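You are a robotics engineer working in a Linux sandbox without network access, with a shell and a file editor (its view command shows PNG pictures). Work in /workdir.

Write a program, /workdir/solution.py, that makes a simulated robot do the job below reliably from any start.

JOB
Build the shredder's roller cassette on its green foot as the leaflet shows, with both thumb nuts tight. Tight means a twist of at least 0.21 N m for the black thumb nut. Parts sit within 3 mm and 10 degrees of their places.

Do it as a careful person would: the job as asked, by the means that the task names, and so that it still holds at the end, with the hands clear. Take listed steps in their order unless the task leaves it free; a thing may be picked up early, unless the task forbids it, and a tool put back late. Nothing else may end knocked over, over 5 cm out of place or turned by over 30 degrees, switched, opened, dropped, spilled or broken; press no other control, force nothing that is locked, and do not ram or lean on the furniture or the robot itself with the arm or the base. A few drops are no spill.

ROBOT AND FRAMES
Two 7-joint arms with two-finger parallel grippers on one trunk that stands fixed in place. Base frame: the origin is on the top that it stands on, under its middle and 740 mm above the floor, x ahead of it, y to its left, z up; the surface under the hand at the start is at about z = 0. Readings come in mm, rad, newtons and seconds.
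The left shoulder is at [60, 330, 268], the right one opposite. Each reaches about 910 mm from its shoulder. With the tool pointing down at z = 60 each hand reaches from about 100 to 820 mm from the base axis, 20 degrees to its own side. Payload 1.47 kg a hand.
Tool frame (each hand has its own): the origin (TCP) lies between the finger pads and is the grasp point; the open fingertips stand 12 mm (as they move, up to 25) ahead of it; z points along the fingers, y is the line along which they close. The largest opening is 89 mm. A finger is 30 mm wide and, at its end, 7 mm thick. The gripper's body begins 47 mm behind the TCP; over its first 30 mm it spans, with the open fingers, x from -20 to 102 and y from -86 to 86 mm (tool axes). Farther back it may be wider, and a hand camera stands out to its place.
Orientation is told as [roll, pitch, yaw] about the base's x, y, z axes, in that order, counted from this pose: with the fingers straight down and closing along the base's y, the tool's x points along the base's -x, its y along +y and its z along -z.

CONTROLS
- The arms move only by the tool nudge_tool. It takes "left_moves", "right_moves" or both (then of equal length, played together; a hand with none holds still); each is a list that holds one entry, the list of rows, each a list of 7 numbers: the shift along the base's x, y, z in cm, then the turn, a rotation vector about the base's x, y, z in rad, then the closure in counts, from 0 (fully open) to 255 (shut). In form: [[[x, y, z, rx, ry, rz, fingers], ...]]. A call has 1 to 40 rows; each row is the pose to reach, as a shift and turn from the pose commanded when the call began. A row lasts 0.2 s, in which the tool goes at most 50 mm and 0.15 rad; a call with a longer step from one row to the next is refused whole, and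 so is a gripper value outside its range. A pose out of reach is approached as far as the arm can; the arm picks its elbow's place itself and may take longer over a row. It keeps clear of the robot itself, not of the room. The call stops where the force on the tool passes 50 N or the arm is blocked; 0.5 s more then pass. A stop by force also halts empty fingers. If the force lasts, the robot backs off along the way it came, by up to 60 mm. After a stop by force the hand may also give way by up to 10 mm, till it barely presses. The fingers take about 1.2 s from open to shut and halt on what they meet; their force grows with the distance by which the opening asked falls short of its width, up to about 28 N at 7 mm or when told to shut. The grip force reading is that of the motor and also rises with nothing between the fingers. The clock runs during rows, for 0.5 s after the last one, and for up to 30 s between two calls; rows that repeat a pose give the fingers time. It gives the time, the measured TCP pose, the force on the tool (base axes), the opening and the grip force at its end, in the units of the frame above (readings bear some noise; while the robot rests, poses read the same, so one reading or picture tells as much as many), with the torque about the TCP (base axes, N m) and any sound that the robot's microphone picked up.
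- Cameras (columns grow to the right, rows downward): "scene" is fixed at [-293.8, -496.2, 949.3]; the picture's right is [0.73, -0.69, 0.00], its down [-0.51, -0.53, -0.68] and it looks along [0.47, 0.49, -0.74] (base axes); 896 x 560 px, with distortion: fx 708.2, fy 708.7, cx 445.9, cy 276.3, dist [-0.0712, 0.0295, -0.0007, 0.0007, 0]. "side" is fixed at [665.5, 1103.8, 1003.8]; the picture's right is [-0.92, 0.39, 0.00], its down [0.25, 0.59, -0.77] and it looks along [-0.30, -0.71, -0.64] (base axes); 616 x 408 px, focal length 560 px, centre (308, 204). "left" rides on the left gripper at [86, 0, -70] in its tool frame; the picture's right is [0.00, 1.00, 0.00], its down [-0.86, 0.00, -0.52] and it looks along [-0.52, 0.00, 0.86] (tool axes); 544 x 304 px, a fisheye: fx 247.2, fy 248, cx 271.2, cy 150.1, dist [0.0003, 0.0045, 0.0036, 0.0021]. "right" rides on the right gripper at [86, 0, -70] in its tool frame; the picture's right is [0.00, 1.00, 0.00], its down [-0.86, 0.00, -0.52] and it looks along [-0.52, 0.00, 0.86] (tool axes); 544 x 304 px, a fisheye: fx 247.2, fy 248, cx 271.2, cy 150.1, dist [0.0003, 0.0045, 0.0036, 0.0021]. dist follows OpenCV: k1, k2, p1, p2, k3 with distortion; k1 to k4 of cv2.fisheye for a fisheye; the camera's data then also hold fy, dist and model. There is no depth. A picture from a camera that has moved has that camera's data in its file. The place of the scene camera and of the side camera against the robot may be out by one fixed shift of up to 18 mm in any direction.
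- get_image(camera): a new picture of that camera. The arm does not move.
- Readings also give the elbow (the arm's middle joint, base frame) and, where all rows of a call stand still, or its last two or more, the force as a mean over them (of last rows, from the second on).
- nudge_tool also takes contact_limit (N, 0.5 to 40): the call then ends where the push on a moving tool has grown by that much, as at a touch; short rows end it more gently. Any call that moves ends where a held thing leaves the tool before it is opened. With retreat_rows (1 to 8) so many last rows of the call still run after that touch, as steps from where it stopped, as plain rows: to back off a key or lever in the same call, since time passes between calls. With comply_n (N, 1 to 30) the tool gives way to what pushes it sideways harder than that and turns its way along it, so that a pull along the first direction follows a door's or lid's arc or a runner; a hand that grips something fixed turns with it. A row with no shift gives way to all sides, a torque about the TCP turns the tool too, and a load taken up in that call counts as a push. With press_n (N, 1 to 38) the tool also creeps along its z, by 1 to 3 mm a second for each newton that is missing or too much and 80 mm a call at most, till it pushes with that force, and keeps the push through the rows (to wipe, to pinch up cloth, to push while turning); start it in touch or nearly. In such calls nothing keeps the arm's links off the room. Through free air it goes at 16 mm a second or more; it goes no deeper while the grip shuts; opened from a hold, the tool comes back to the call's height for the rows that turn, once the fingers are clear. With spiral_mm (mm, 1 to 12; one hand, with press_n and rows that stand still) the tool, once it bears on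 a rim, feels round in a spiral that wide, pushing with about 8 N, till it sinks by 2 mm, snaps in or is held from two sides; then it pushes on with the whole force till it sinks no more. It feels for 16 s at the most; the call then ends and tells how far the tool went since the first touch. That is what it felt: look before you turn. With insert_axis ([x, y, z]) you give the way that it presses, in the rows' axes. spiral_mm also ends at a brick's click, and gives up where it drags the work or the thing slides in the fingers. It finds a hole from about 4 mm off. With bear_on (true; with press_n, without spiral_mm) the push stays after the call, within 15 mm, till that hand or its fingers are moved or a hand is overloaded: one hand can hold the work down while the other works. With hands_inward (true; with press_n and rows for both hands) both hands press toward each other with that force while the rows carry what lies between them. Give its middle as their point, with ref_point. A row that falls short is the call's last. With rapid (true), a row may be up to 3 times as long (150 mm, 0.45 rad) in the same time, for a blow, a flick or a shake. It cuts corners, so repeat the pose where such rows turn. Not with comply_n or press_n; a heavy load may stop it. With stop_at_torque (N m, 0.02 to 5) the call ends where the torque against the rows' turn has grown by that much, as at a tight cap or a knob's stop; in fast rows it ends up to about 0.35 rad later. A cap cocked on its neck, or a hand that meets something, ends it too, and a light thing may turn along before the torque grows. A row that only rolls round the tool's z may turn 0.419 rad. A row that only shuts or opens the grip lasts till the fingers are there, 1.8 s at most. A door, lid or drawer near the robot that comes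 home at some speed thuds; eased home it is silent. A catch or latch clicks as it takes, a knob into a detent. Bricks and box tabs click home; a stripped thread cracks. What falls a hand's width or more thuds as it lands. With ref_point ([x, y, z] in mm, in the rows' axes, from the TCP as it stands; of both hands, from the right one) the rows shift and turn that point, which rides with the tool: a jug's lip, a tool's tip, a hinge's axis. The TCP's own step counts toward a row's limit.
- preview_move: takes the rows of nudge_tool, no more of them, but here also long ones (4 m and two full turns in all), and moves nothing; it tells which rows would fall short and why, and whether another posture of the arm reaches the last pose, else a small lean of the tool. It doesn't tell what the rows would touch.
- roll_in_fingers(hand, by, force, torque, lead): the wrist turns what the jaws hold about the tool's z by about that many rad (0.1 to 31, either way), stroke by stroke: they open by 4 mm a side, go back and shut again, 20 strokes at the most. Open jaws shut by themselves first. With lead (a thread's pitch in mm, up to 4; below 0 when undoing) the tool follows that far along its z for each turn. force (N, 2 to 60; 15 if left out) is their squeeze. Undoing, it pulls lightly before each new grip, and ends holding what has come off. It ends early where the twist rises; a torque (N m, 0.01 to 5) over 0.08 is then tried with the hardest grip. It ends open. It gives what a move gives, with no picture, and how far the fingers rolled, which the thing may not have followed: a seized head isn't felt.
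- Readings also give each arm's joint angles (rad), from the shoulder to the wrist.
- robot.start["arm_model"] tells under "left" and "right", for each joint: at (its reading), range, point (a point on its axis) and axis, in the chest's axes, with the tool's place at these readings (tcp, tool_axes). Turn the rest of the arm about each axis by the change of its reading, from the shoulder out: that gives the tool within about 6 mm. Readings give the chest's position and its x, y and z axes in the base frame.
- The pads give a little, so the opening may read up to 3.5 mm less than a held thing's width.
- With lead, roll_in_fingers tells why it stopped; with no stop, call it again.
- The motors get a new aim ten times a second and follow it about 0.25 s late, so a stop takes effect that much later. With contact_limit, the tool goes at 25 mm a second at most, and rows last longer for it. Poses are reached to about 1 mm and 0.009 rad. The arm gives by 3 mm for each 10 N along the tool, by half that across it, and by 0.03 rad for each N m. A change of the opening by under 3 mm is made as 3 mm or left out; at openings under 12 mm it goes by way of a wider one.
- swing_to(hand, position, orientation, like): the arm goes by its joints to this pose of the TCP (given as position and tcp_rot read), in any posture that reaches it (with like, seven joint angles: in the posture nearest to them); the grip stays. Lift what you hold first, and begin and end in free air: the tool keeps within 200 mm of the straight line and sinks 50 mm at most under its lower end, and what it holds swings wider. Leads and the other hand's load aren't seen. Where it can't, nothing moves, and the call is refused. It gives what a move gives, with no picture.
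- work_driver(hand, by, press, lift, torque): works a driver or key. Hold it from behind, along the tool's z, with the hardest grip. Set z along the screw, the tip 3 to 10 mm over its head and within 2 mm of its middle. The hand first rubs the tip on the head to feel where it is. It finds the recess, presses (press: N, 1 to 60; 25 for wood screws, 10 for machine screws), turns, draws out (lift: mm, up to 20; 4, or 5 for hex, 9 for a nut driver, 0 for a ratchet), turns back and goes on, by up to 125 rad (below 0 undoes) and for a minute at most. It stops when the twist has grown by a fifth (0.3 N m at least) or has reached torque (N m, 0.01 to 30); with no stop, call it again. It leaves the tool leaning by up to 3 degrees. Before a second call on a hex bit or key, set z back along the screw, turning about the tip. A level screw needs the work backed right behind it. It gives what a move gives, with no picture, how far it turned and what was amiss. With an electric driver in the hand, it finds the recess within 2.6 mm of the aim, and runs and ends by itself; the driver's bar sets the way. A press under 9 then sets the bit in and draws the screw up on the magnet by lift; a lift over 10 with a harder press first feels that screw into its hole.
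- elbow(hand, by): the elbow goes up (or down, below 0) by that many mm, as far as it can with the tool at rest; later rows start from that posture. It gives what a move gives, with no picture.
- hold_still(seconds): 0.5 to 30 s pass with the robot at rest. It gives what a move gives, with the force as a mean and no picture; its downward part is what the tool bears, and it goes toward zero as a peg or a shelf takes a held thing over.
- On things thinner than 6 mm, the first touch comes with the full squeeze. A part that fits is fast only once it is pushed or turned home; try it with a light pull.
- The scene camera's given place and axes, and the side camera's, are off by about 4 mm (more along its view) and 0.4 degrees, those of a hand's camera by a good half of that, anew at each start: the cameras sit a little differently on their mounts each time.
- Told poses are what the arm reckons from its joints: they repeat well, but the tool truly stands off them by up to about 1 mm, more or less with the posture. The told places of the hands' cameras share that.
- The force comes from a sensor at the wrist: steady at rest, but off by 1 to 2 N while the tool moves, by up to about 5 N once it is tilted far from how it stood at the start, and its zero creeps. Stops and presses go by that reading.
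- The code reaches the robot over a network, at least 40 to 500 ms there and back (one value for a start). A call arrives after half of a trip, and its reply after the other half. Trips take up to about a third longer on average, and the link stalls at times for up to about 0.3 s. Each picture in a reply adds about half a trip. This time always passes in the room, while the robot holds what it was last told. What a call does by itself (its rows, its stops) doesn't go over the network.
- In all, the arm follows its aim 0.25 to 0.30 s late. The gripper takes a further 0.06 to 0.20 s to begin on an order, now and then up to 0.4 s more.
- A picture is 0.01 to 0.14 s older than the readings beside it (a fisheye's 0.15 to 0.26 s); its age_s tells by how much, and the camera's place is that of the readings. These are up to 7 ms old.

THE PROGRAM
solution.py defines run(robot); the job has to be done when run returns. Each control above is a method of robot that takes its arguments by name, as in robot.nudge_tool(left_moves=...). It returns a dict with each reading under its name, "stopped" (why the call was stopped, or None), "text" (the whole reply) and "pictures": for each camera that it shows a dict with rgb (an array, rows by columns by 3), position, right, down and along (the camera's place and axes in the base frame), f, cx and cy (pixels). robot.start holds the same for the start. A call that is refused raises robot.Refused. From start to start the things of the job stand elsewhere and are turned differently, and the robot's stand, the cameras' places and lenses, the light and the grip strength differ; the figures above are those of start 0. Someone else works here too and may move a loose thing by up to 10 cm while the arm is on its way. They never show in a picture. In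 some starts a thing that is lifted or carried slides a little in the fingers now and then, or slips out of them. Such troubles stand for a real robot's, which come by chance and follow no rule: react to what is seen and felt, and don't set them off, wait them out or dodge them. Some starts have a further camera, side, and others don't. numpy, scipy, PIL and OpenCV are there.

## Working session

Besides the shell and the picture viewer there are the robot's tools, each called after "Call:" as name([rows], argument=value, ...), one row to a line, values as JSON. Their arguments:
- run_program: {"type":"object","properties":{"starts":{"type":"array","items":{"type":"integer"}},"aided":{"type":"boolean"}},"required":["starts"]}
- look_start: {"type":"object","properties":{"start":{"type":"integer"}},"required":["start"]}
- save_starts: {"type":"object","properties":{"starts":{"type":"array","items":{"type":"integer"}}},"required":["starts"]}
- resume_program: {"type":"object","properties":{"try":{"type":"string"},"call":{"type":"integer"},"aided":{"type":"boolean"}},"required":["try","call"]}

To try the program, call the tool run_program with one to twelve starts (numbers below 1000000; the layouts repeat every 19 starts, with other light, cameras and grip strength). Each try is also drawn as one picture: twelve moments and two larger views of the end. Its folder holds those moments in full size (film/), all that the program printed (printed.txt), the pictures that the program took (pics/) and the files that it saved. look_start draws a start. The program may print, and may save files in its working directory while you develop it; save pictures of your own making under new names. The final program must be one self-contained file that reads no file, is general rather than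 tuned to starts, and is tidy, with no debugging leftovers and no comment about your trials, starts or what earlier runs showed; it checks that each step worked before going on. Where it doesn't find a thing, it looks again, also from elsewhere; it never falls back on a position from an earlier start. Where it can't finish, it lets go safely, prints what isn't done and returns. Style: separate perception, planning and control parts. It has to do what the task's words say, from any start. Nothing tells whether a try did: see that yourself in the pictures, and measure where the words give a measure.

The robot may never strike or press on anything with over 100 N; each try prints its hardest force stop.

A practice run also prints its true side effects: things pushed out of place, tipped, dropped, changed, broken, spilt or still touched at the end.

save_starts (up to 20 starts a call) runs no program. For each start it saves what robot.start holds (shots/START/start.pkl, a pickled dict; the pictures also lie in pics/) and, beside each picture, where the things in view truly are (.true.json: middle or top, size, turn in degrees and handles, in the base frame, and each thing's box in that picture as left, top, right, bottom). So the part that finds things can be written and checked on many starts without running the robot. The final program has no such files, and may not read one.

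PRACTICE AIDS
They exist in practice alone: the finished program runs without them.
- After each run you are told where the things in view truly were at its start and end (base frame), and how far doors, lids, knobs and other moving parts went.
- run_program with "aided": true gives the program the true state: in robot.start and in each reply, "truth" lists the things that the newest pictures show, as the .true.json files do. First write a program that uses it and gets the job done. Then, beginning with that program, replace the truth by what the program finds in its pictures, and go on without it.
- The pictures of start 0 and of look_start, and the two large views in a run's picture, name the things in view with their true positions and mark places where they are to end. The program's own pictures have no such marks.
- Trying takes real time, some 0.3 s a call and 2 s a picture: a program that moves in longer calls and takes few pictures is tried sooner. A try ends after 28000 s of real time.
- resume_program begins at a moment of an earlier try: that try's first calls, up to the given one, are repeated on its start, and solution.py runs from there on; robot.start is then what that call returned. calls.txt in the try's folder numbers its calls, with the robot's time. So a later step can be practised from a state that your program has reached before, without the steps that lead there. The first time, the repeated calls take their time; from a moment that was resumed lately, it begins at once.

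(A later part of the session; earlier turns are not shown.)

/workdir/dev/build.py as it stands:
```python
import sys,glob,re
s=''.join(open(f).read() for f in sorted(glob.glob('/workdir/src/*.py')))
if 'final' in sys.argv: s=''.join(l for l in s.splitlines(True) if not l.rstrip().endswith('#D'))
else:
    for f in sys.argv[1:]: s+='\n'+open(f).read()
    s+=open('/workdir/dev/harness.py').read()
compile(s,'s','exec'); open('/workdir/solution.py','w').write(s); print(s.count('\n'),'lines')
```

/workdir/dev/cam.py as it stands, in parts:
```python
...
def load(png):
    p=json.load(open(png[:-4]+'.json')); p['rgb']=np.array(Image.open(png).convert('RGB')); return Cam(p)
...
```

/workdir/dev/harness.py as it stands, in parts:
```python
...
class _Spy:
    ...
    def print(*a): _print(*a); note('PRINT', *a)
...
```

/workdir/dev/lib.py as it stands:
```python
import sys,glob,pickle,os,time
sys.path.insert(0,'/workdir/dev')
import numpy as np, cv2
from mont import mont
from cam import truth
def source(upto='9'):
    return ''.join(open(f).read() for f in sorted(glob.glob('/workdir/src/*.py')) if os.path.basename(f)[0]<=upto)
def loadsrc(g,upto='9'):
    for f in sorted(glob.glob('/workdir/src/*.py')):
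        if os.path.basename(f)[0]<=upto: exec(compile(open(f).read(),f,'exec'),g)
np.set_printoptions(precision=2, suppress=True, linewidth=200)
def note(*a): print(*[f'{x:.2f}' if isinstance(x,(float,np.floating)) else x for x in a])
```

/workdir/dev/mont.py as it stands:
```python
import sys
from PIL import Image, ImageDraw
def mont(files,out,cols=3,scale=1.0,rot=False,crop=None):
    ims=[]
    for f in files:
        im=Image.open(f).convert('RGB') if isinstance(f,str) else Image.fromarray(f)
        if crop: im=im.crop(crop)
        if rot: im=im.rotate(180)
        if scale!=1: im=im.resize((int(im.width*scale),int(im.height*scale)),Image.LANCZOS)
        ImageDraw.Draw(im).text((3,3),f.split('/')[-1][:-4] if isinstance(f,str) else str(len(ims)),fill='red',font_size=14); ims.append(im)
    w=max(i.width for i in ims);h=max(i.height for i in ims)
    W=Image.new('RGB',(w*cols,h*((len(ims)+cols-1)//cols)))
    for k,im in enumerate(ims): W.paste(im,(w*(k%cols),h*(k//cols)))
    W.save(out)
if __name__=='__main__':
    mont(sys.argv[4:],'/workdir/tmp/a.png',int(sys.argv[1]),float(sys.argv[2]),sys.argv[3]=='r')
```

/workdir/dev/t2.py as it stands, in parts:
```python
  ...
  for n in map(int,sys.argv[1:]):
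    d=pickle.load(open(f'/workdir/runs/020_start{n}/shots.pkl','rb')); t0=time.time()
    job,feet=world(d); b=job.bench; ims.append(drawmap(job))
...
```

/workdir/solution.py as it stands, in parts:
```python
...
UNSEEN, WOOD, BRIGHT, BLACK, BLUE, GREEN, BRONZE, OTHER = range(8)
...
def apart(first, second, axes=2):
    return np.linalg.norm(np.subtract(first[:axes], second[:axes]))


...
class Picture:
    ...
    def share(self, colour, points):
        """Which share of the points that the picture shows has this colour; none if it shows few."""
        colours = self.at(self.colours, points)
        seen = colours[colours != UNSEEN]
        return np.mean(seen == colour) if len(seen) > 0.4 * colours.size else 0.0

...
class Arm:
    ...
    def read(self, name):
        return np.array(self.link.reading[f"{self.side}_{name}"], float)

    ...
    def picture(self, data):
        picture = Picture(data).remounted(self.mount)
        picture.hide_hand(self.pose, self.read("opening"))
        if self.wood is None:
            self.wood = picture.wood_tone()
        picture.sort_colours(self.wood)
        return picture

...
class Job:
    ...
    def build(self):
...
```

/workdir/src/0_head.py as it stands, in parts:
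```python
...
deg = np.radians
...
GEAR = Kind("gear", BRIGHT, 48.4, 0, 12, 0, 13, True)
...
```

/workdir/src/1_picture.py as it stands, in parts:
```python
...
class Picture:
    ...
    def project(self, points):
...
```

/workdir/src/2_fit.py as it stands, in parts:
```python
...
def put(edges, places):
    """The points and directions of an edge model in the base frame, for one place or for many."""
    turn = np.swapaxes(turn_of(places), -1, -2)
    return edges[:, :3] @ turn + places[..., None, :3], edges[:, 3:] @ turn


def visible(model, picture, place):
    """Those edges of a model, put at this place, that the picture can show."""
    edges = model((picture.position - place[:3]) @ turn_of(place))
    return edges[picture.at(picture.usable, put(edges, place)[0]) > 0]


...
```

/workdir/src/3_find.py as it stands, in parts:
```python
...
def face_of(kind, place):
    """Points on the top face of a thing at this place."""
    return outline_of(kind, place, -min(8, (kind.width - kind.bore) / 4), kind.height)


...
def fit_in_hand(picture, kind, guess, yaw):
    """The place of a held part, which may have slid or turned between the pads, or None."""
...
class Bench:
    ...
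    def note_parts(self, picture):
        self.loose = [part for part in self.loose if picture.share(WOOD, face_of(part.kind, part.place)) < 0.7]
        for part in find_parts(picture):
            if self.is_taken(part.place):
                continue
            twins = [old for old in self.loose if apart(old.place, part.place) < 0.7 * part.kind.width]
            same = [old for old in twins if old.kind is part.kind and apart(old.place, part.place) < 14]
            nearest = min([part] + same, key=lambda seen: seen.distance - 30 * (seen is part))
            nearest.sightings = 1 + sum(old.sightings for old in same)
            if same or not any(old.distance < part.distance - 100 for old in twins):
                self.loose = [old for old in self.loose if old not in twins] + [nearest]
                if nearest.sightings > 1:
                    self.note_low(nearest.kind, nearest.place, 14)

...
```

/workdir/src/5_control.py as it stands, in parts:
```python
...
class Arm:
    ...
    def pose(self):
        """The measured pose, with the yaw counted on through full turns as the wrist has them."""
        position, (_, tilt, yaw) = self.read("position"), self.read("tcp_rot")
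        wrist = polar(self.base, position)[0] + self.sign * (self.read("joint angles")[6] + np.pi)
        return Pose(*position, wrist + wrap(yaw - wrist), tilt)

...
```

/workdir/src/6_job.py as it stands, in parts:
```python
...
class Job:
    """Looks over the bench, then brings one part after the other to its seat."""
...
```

View /workdir/tmp/a.png

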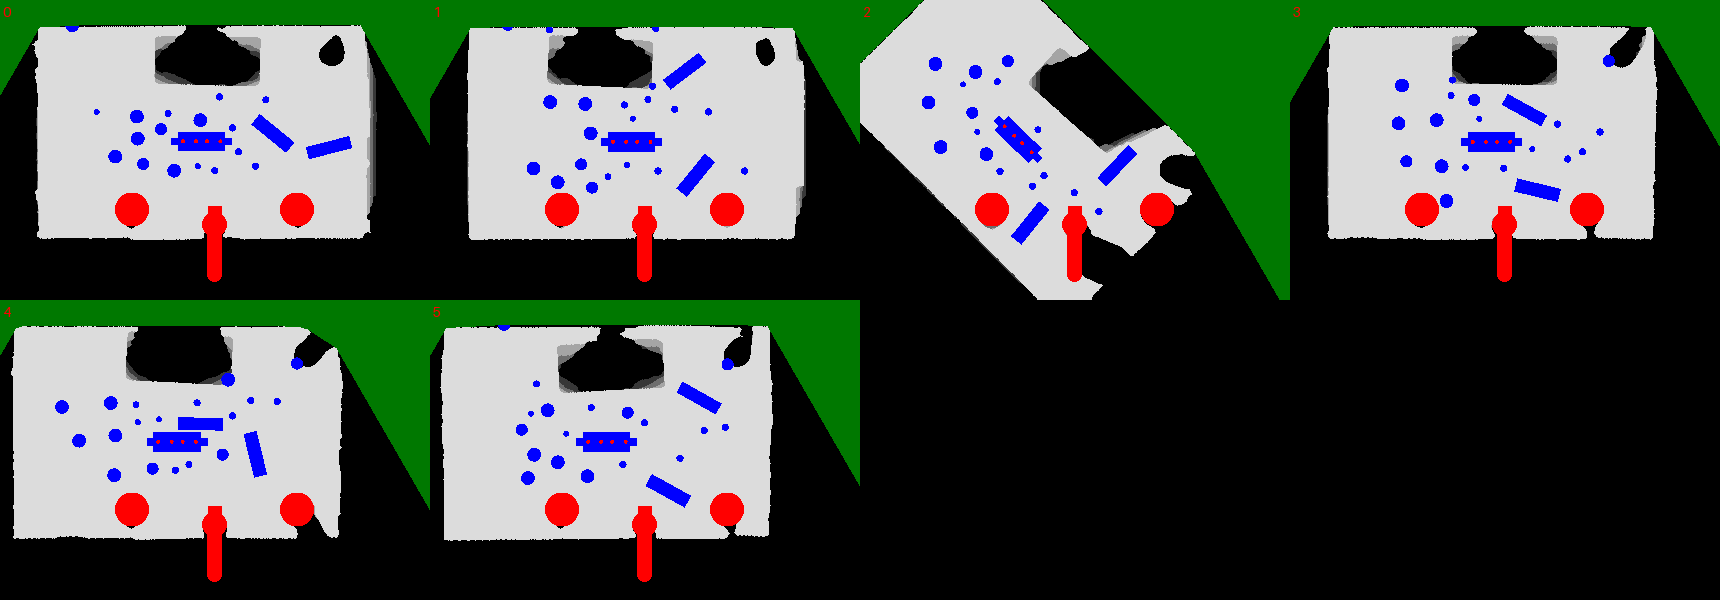

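```bash
cd /workdir && python3 - <<'EOF'
s=open('/workdir/src/3_find.py').read()
s=s.replace('''        self.loose = [part for part in self.loose if picture.share(WOOD, face_of(part.kind, part.place)) < 0.7]
''','''        """Forgets the parts in whose place the picture shows wood, and enters those that it shows."""
        self.loose = [part for part in self.loose if apart(part.place, picture.position) > 1.2 * picture.position[2]
                      or picture.share(WOOD, face_of(part.kind, part.place) - (0, 0, 4)) < 0.8]
''')
open('/workdir/src/3_find.py','w').write(s)
EOF
python3 dev/build.py
```

```text
1245 lines
```

Call:
run_program(starts=[2], aided=true)

```text
start 2: the program ran to its end; ended at 806 s after 582 calls; force stops 0; side effects: none; picture: runs/021_start2/film.png
truly, at the start (base frame, mm): cream gear middle [215.0, 315.0, 6.0], turned 169.0 degrees; cream gear middle [192.0, 532.0, 6.0], turned -143.0 degrees; black gear cover middle [120.0, -93.0, 4.0], turned -91.0 degrees; ribbed steel ring middle [104.0, 484.0, 6.0], turned 30.0 degrees; blue spacer middle [228.0, -161.0, 6.0], turned -35.0 degrees; ribbed steel ring middle [348.0, 302.0, 6.0], turned 157.0 degrees; blue spacer middle [399.0, 64.0, 6.0], turned 70.0 degrees; ribbed steel ring middle [401.0, 499.0, 6.0], turned -55.0 degrees; blue spacer middle [233.0, -352.0, 6.0], turned 145.0 degrees; ribbed steel ring middle [394.0, 412.0, 6.0], turned 90.0 degrees; blue spacer middle [276.0, -106.0, 6.0], turned 168.0 degrees; ribbed steel ring middle [197.0, 161.0, 6.0], turned 45.0 degrees; blue spacer middle [510.0, -163.0, 6.0], turned -90.0 degrees; green end plate middle [377.0, -162.0, 5.0], turned -87.0 degrees; bronze bush middle [248.0, -19.0,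 9.0], turned 105.0 degrees; bronze bush middle [203.0, -13.0, 9.0], turned 71.0 degrees
truly, at the end (base frame, mm): cream gear middle [280.0, 122.0, 71.0], turned 90.0 degrees; cream gear middle [284.0, 95.0, 42.0], turned -14.0 degrees; black gear cover middle [120.0, -93.0, 4.0], turned -91.0 degrees; ribbed steel ring middle [104.0, 484.0, 6.0], turned 30.0 degrees; blue spacer middle [228.0, -161.0, 6.0], turned -35.0 degrees; ribbed steel ring middle [348.0, 302.0, 6.0], turned 157.0 degrees; blue spacer middle [399.0, 64.0, 6.0], turned 70.0 degrees; ribbed steel ring middle [401.0, 499.0, 6.0], turned -55.0 degrees; blue spacer middle [233.0, -352.0, 6.0], turned 145.0 degrees; ribbed steel ring middle [394.0, 412.0, 6.0], turned 90.0 degrees; blue spacer middle [276.0, -106.0, 6.0], turned 168.0 degrees; ribbed steel ring middle [197.0, 161.0, 6.0], turned 45.0 degrees; blue spacer middle [510.0, -163.0, 6.0], turned -90.0 degrees; green end plate middle [377.0, -162.0, 5.0], turned -87.0 degrees; bronze bush middle [248.0, -19.0, 9.0], turned 105.0 degrees; bronze bush middle [203.0, -13.0, 9.0], turned 71.0 degrees
Trying again: the gear does not go onto its pins.
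Trying again: no gear was found.
Trying again: no gear was found.
Trying again: no gear can be reached.
Trying again: no gear can be reached.
Trying again: no gear can be reached.
Not done: the gear could not be seated.
sim 806 s, real 765 s, cpu 170 s, 582 calls, 168 pics
```

```bash
cd /workdir && grep -v "pic " runs/021_start2/log.txt | head -70; cat > dev/show.py <<'EOF'
from lib import *
run=glob.glob(f'/workdir/runs/{sys.argv[1]}*')[0]; d=pickle.load(open(run+'/shots.pkl','rb'))
idx=[]
for a in sys.argv[4:]:
    idx+=list(range(int(a.split('-')[0]),int(a.split('-')[-1])+1))
ims=[]
for i in idx:
    if i>=len(d['shots']): continue
    im=np.array(d['shots'][i]['pic']['rgb'])[:,112:432].copy() if sys.argv[2][0]=='c' else np.array(d['shots'][i]['pic']['rgb']).copy()
    cv2.putText(im,str(i),(30,16),0,.5,(255,255,0),1); ims.append(im)
mont(ims,'/workdir/tmp/a.png',int(sys.argv[2].lstrip('c')),float(sys.argv[3]))
EOF
cd dev; python3 show.py 021 c5 1.1 22-36
```

```text
    preview right hand would fall short: row 13, 14, 15, 16, 17 (row 13: the arm would meet the robot's body; short by 9.0 mm and 2.321 rad; another posture of the arm reaches the last pose)
    preview right hand would fall short: row 13, 14, 15, 16 (row 13: the arm would meet the robot's body; short by 8.0 mm and 2.164 rad; another posture of the arm reaches the last pose)
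    preview right hand would fall short: row 13, 14, 15 (row 13: the arm would meet the robot's body; short by 8.0 mm and 2.286 rad; another posture of the arm reaches the last pose)
    preview right hand would fall short: row 13, 14, 15 (row 13: the arm would meet the robot's body; short by 6.0 mm and 1.955 rad; another posture of the arm reaches the last pose)
    preview right hand would fall short: row 13, 14 (row 13: the arm would meet the robot's body; short by 6.0 mm and 2.094 rad; another posture of the arm reaches the last pose)
    preview right hand would fall short: row 13, 14 (row 13: the arm would meet the robot's body; short by 4.0 mm and 1.728 rad; another posture of the arm reaches the last pose)
    preview right hand would fall short: row 14 (row 14: the arm would meet the robot's body; short by 2.0 mm and 2.007 rad; another posture of the arm reaches the last pose)
    preview right hand would fall short: row 14 (row 14: the arm would meet the robot's body; short by 2.0 mm and 1.623 rad; another posture of the arm reaches the last pose)
  parked right -5 380
gauge left [280.54 100.21] -0.28 [ 0.03 -0.63 -2.14 -0.05 -0.71 -0.41] 0.85
  parked left 55 380
gauge right [280.66 100.68] -0.22 [ 0.15  2.12 -0.35 -0.53  0.06  0.09] 0.90
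STEP gear 22 18 111.20
    preview right hand would fall short: row 6, 7, 8, 9, 10, 11, 12, 13 (row 6: the arm would meet the other arm; short by 6.0 mm and 0.0 rad; no clear posture reaches the last pose from here; it does with the tool turned by [0.052, 0.262, 0.0] rad about the base axes)
  unreachable right [216.73 316.36  24.29  -3.34   0.  ]
    preview right hand would fall short: row 8, 9, 10, 11, 12, 13, 14 (row 8: the arm would meet the other arm; short by 23.0 mm and 0.262 rad; no clear posture reaches the last pose from here; it does with the tool turned by [0.035, 0.262, 0.0] rad about the base axes)
  unreachable right [216.73 316.36  24.29  -0.9    0.  ]
    preview right hand would fall short: row 10, 11, 12, 13, 14, 15, 16, 17 (row 10: the arm would meet the other arm; short by 9.0 mm and 0.052 rad; another posture of the arm reaches the last pose)
  unreachable right [216.73 316.36  24.29  -2.3    0.  ]
    preview right hand would fall short: row 7, 8, 9, 10, 11, 12, 13 (row 7: the arm would meet the other arm; short by 25.0 mm and 0.07 rad; no clear posture reaches the last pose from here; it does with the tool turned by [0.262, 0.035, 0.0] rad about the base axes)
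  unreachable right [216.73 316.36  24.29  -3.     0.  ]
  parked right 55 290
    truth cream gear [192.0, 532.0, 6.0] -143.00 0 tcp [190.5 534.6  86.3]
  closer [192.42 532.77   0.    -0.41   0.     0.  ] [192.42 532.77  24.29   4.13   0.  ] 64 0.09
  grip 48.0 22.8 [ 0.18  0.33  0.01  0.   -0.01]
    truth cream gear [280.0, 122.0, 139.0] 90.00 1 tcp [280.5 121.6 156.6]
  in hand 0.77 [ 1.72 -0.72 -0.42  0.13  0.7 ]
    stop 89 stopped in row 6 (left hand): the force on the tool changed by as much as was asked; the commanded pose now lies on the row's line, as far along as the tool got
  lowered True 114.08 52.28 [-0.4  0.5 -0.1] [ 0.43  0.61 61.8   0.   -0.  ]
    truth cream gear [280.0, 119.0, 145.0] 90.00 1 tcp [280.4 119.1 157.6]
  in hand 0.71 [ 0.34 -0.24  5.09 -0.05  0.19]
    stop 93 stopped in row 6 (left hand): the force on the tool changed by as much as was asked; the commanded pose now lies on the row's line, as far along as the tool got
  lowered True 114.16 57.36 [0.  0.5 0.2] [ 1.04  0.7  56.8  -0.   -0.  ]
    truth cream gear [280.0, 120.0, 140.0] 90.00 1 tcp [280.1 119.3 153.4]
  in hand 0.76 [ 1.08 -0.13 -0.95 -0.45 -0.9 ]
    stop 100 stopped in row 6 (left hand): the force on the tool changed by as much as was asked; the commanded pose now lies on the row's line, as far along as the tool got
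  lowered True 114.32 56.42 [-0.2  0.1  0.6] [ 0.87 -0.04 57.9  -0.01 -0.  ]
    truth cream gear [280.0, 118.0, 141.0] 90.00 2 tcp [280.7 117.4 154.4]
  in hand 0.66 [-0.28 -0.05  0.37 -0.38 -1.31]
    stop 107 stopped in row 6 (left hand): the force on the tool changed by as much as was asked; the commanded pose now lies on the row's line, as far along as the tool got
  lowered True 114.29 56.79 [0.9 3.9 1.8] [ 0.89  0.32 57.5   0.    0.  ]
PRINT Trying again: the gear does not go onto its pins.
STEP gear 22 18 167.60
  parked left 55 380
    preview right hand would fall short: row 13, 17 (row 13: the arm is stretched; short by 66.0 mm and 0.035 rad; another posture of the arm reaches the last pose)
  unreachable right [216.73 316.36  24.29  -3.34   0.  ]
    preview right hand would fall short: row 13, 14, 15, 16, 17 (row 13: the arm is stretched; short by 75.0 mm and 3.979 rad; another posture of the arm reaches the last pose)
  unreachable right [216.73 316.36  24.29  -0.9    0.  ]
    preview right hand would fall short: row 13, 17 (row 13: the arm is stretched; short by 67.0 mm and 0.087 rad; another posture of the arm reaches the last pose)
  unreachable right [216.73 316.36  24.29  -2.3    0.  ]
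    preview right hand would fall short: row 13, 17 (row 13: the arm is stretched; short by 73.0 mm and 0.052 rad; another posture of the arm reaches the last pose)
  unreachable right [216.73 316.36  24.29  -3.     0.  ]
    preview right hand would fall short: row 13, 17 (row 13: the arm is stretched; short by 67.0 mm and 0.07 rad; another posture of the arm reaches the last pose)
  unreachable right [216.73 316.36  24.29  -2.65   0.  ]
    preview right hand would fall short: row 13, 17 (row 13: the arm is stretched; short by 67.0 mm and 0.035 rad; no clear posture reaches the last pose from here; it does with the tool turned by [0.14, 0.227, 0.0] rad about the base axes)
  unreachable right [216.73 316.36  24.29  -3.69   0.  ]
    preview right hand would fall short: row 13, 15, 16, 17 (row 13: the arm is stretched; short by 67.0 mm and 0.122 rad; no clear posture reaches the last pose from here; it does with the tool turned by [0.122, 0.227, 0.0] rad about the base axes)
  unreachable right [216.73 316.36  24.29  -1.25   0.  ]
    preview right hand would fall short: row 13, 17 (row 13: the arm is stretched; short by 66.0 mm and 0.087 rad; no clear posture reaches the last pose from here; it does with the tool turned by [0.105, 0.244, 0.0] rad about the base axes)
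  unreachable right [216.73 316.36  24.29  -1.95   0.  ]
    preview right hand would fall short: row 13, 15, 16, 17 (row 13: the arm is stretched; short by 67.0 mm and 0.122 rad; no clear posture reaches the last pose from here; it does with the tool turned by [0.192, 0.175, 0.0] rad about the base axes)
  unreachable right [216.73 316.36  24.29  -1.6    0.  ]
    preview right hand would fall short: row 13, 15, 16, 17 (row 13: the arm is stretched; short by 84.0 mm and 0.0 rad; no clear posture reaches the last pose from here; it does with the tool turned by [0.035, 0.262, 0.0] rad about the base axes)
  unreachable right [216.73 316.36  24.29  -4.04   0.  ]
    preview right hand would fall short: row 9, 10, 11, 12, 13, 14, 15, 16, 17 (row 9: joint 7 at its end (1 is at the shoulder); short by 13.0 mm and 0.75 rad; another posture of the arm reaches the last pose)
  unreachable right [216.73 316.36  24.29   0.84   0.  ]
    preview right hand would fall short: row 13, 15, 16, 17 (row 13: the arm is stretched; short by 76.0 mm and 0.0 rad; no clear posture reaches the last pose from here; it does with the tool turned by [0.122, 0.227, 0.0] rad about the base axes)
  unreachable right [216.73 316.36  24.29  -4.39   0.  ]
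    truth cream gear [215.0, 315.0, 6.0] 169.00 0 tcp [229.7 313.4  87.1]
  closer [215.42 315.62   0.    -0.2    0.     0.  ] [213.32 316.05  27.38   2.94  -0.26] 64 7.19
```

View /workdir/tmp/a.png

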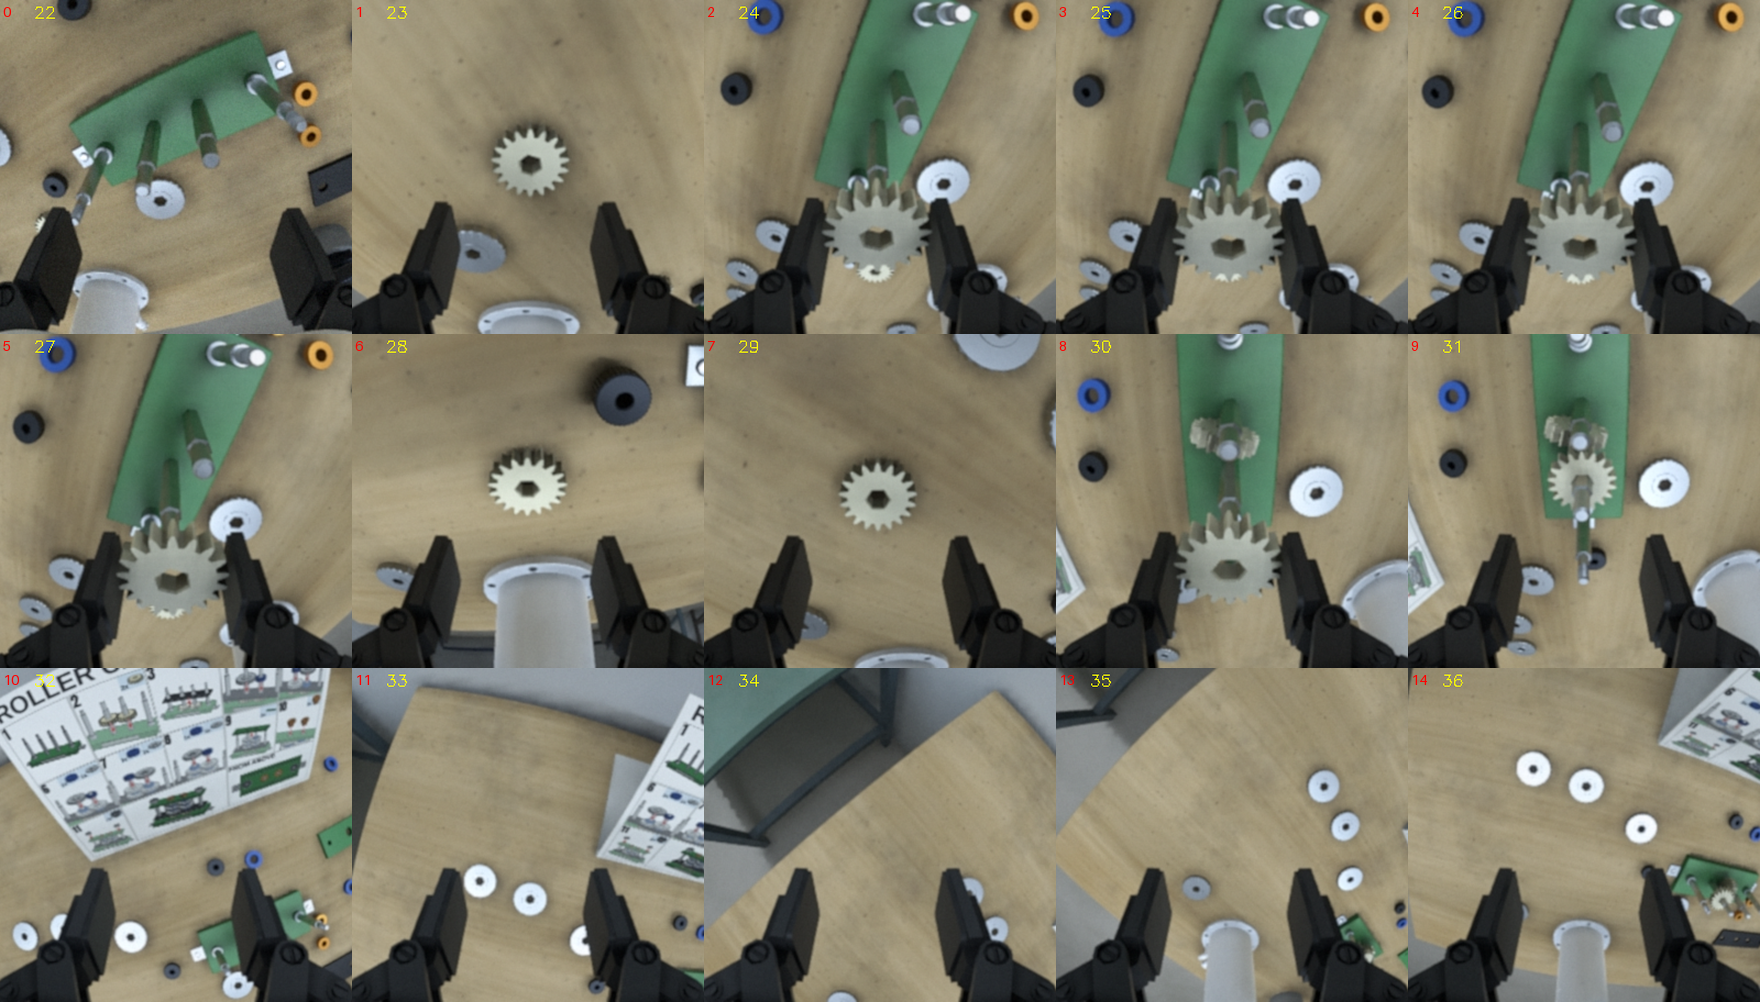

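```bash
cd /workdir/dev && cat > dbg.py <<'EOF'
from lib import *
import re
loadsrc(globals(),'9')
class Run:
    def __init__(s,name):
        s.dir=glob.glob(f'/workdir/runs/{name}*')[0]; s.d=pickle.load(open(s.dir+'/shots.pkl','rb')); s.log=open(s.dir+'/log.txt').read().split('\n')
        class R: pass
        r=R(); r.start=s.d['start']; s.job=Job(r); s.arms={a.side:a for a in s.job.arms}
        for l in s.log:
            if l.startswith('gauge'):
                v=list(map(float,re.findall(r'-?\d+\.?\d*',l))); a=s.arms[l.split()[1]]; a.foot=np.array([v[0],v[1],0,deg(v[2]),0,0]); a.mount=np.array(v[3:9])
    def pic(s,i):
        sh=s.d['shots'][i]; a=s.arms[sh['side']]; a.link.reading=sh['reading']; return a,a.picture(sh['pic']),sh
def overlay(p,sets,centre,half=75,z=4,cols=((255,0,0),(0,255,255),(255,255,0))):
    c=np.clip(np.round(centre).astype(int),half,[544-half,304-half]); im=cv2.resize(np.clip(p.smooth,0,255).astype(np.uint8)[c[1]-half:c[1]+half,c[0]-half:c[0]+half],None,fx=z,fy=z,interpolation=cv2.INTER_CUBIC)
    for P,col in zip(sets,cols):
        for q in P-c+half: cv2.circle(im,(int(((q[0]+.5)*z-.5)*16),int(((q[1]+.5)*z-.5)*16)),18,col,-1,cv2.LINE_AA,4)
    return im
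def model_px(p,kind,place): return p.project(put(visible(partial(part_edges,kind),p,place),place)[0])
EOF
python3 - <<'EOF'
from dbg import *
r=Run('021'); ims=[]
for i,z in ((24,133),(25,139),(30,133)):
    a,p,sh=r.pic(i); pose=a.pose; print(pose)
    g=np.array([pose.x,pose.y,z,pose.yaw+deg(20*(i<30)),0,0]); f=fit_in_hand(p,GEAR,g,pose.yaw)
    ims.append(overlay(p,[model_px(p,GEAR,f),model_px(p,GEAR,g)],p.project(g[:3]),70,4))
mont(ims,'/workdir/tmp/a.png',3)
m=r.d['start']['arm_model']['left']
for k in m: print(k,m[k])
EOF
```

```text
Pose(x=np.float64(280.5), y=np.float64(121.6), z=np.float64(156.6), yaw=np.float64(1.9169999999999998), tilt=np.float64(0.006))
  in hand 0.79 [ 3.57 -0.73 -2.48  0.1   0.54]
Pose(x=np.float64(280.4), y=np.float64(119.1), z=np.float64(157.6), yaw=np.float64(1.9130000000000003), tilt=np.float64(0.0))
  in hand 0.46 [ 2.08  0.09 -1.12  2.61  0.57]Traceback (most recent call last):
  File "<stdin>", line 6, in <module>
  File "/workdir/dev/dbg.py", line 19, in model_px
    def model_px(p,kind,place): return p.project(put(visible(partial(part_edges,kind),p,place),place)[0])
                                                     ~~~~~~~^^^^^^^^^^^^^^^^^^^^^^^^^^^^^^^^^^
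  File "/workdir/src/2_fit.py", line 84, in visible
    edges = model((picture.position - place[:3]) @ turn_of(place))
                                      ~~~~~^^^^
TypeError: 'NoneType' object is not subscriptable
```

View /workdir/tmp/a.png

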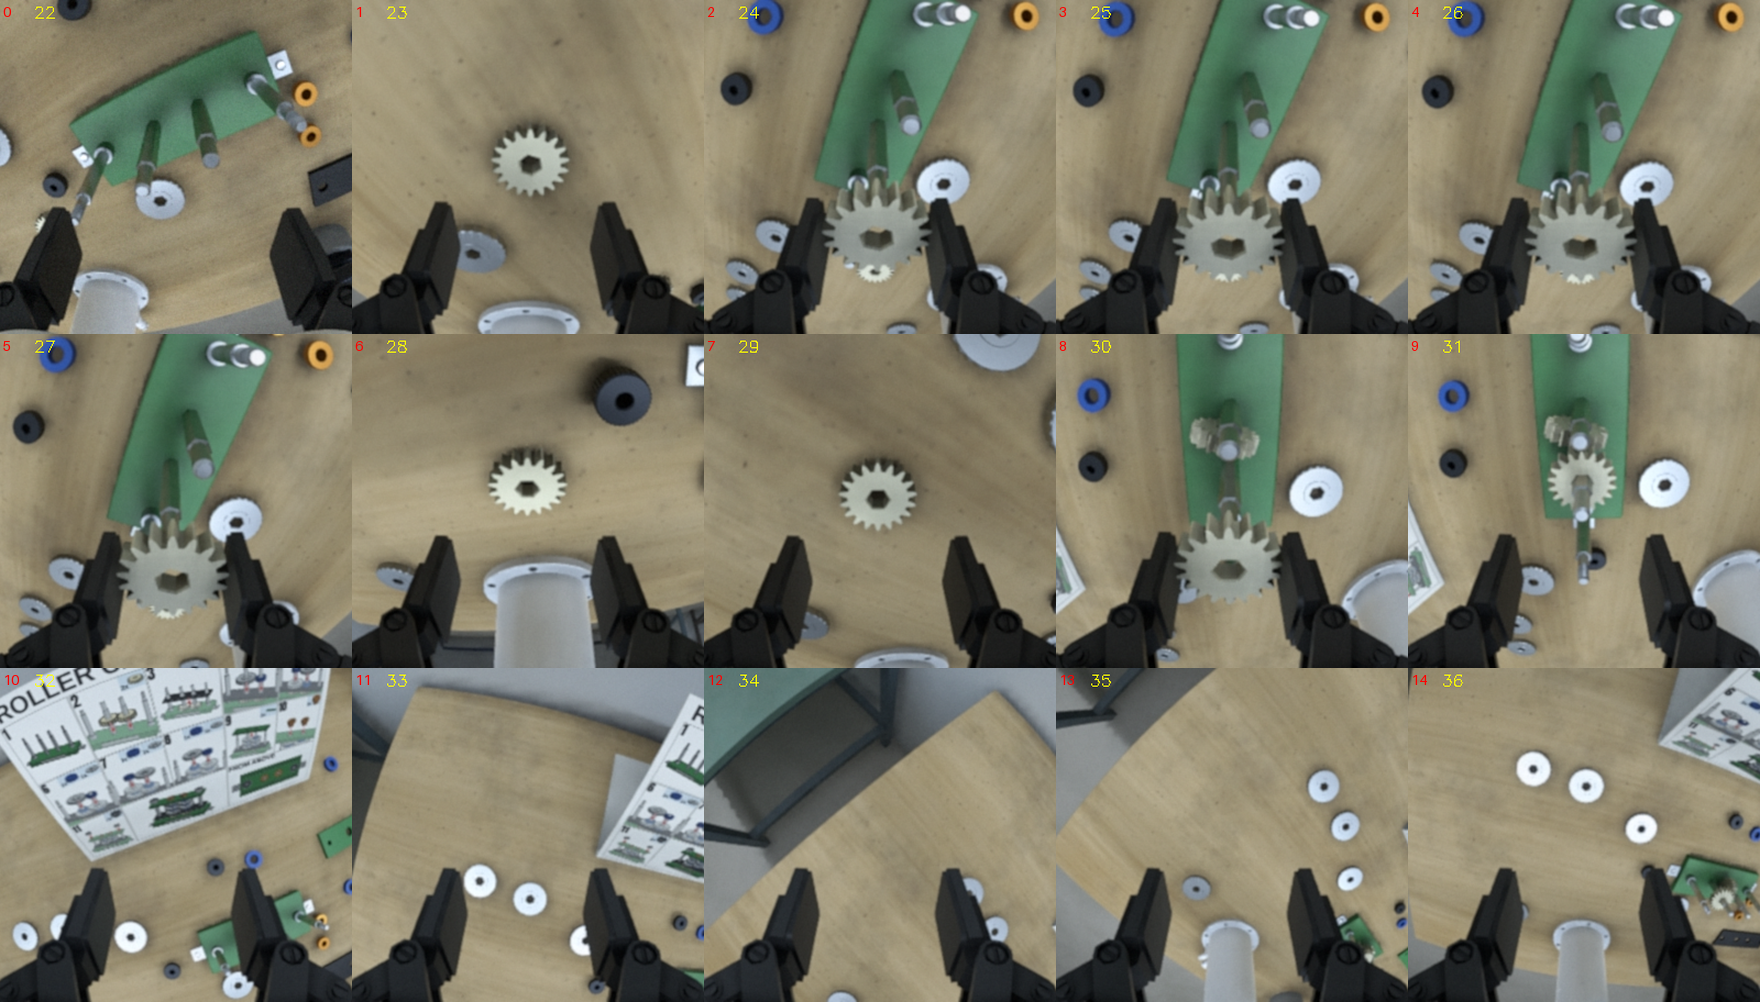

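```bash
cd /workdir/dev && python3 - <<'EOF'
from dbg import *
r=Run('021'); ims=[]
for i,z in ((24,133),(30,133),(23,0)):
    a,p,sh=r.pic(i); pose=a.pose
    g=np.array([pose.x,pose.y,z,pose.yaw+deg(40*(i<30)),0,0])
    if z==0: g=np.array([192.42,532.77,0,-0.41,0,0]); f=g
    else: f=fit_in_hand(p,GEAR,g,pose.yaw)
    ims.append(overlay(p,[model_px(p,GEAR,g if f is None else f)],p.project(g[:3]+[0,0,10]),60,5))
mont(ims,'/workdir/tmp/a.png',3)
m=r.d['start']['arm_model']['left']
for k in m: print(k,m[k])
EOF
```

```text
  in hand 0.78 [ 3.03 -0.73 -1.93  0.13  0.39]
  in hand 0.73 [ 1.6  -0.53 -0.81  0.87  0.94]
at [0.8772, -0.32097, -0.22358, 1.87571, -0.07086, 1.5783, -2.47802]
range [[-3.05433, 3.05433], [-2.02458, 2.05949], [-3.05433, 3.05433], [-0.05236, 3.15905], [-3.05433, 3.05433], [-1.65806, 3.10669], [-3.05433, 3.05433]]
point [[60.0, 330.0, 0.0], [60.0, 330.0, 0.0], [0.9, 401.1, 278.1], [40.9, 371.2, 294.2], [313.5, 164.8, 374.4], [313.5, 164.8, 374.4], [373.5, 117.9, 277.5]]
axis [[0.0, 0.0, -1.0], [0.7689, 0.6394, 0.0], [0.2017, -0.2425, -0.949], [0.6152, 0.7852, -0.0699], [-0.7875, 0.6162, -0.0085], [0.6163, 0.7875, 0.0009], [-0.0013, -0.0001, 1.0]]
slides [False, False, False, False, False, False, False]
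tcp [373.6, 118.0, 127.7]
tool_axes [[-1.0, 0.0004, -0.0013], [0.0004, 1.0, 0.0001], [0.0013, 0.0001, -1.0]]
```

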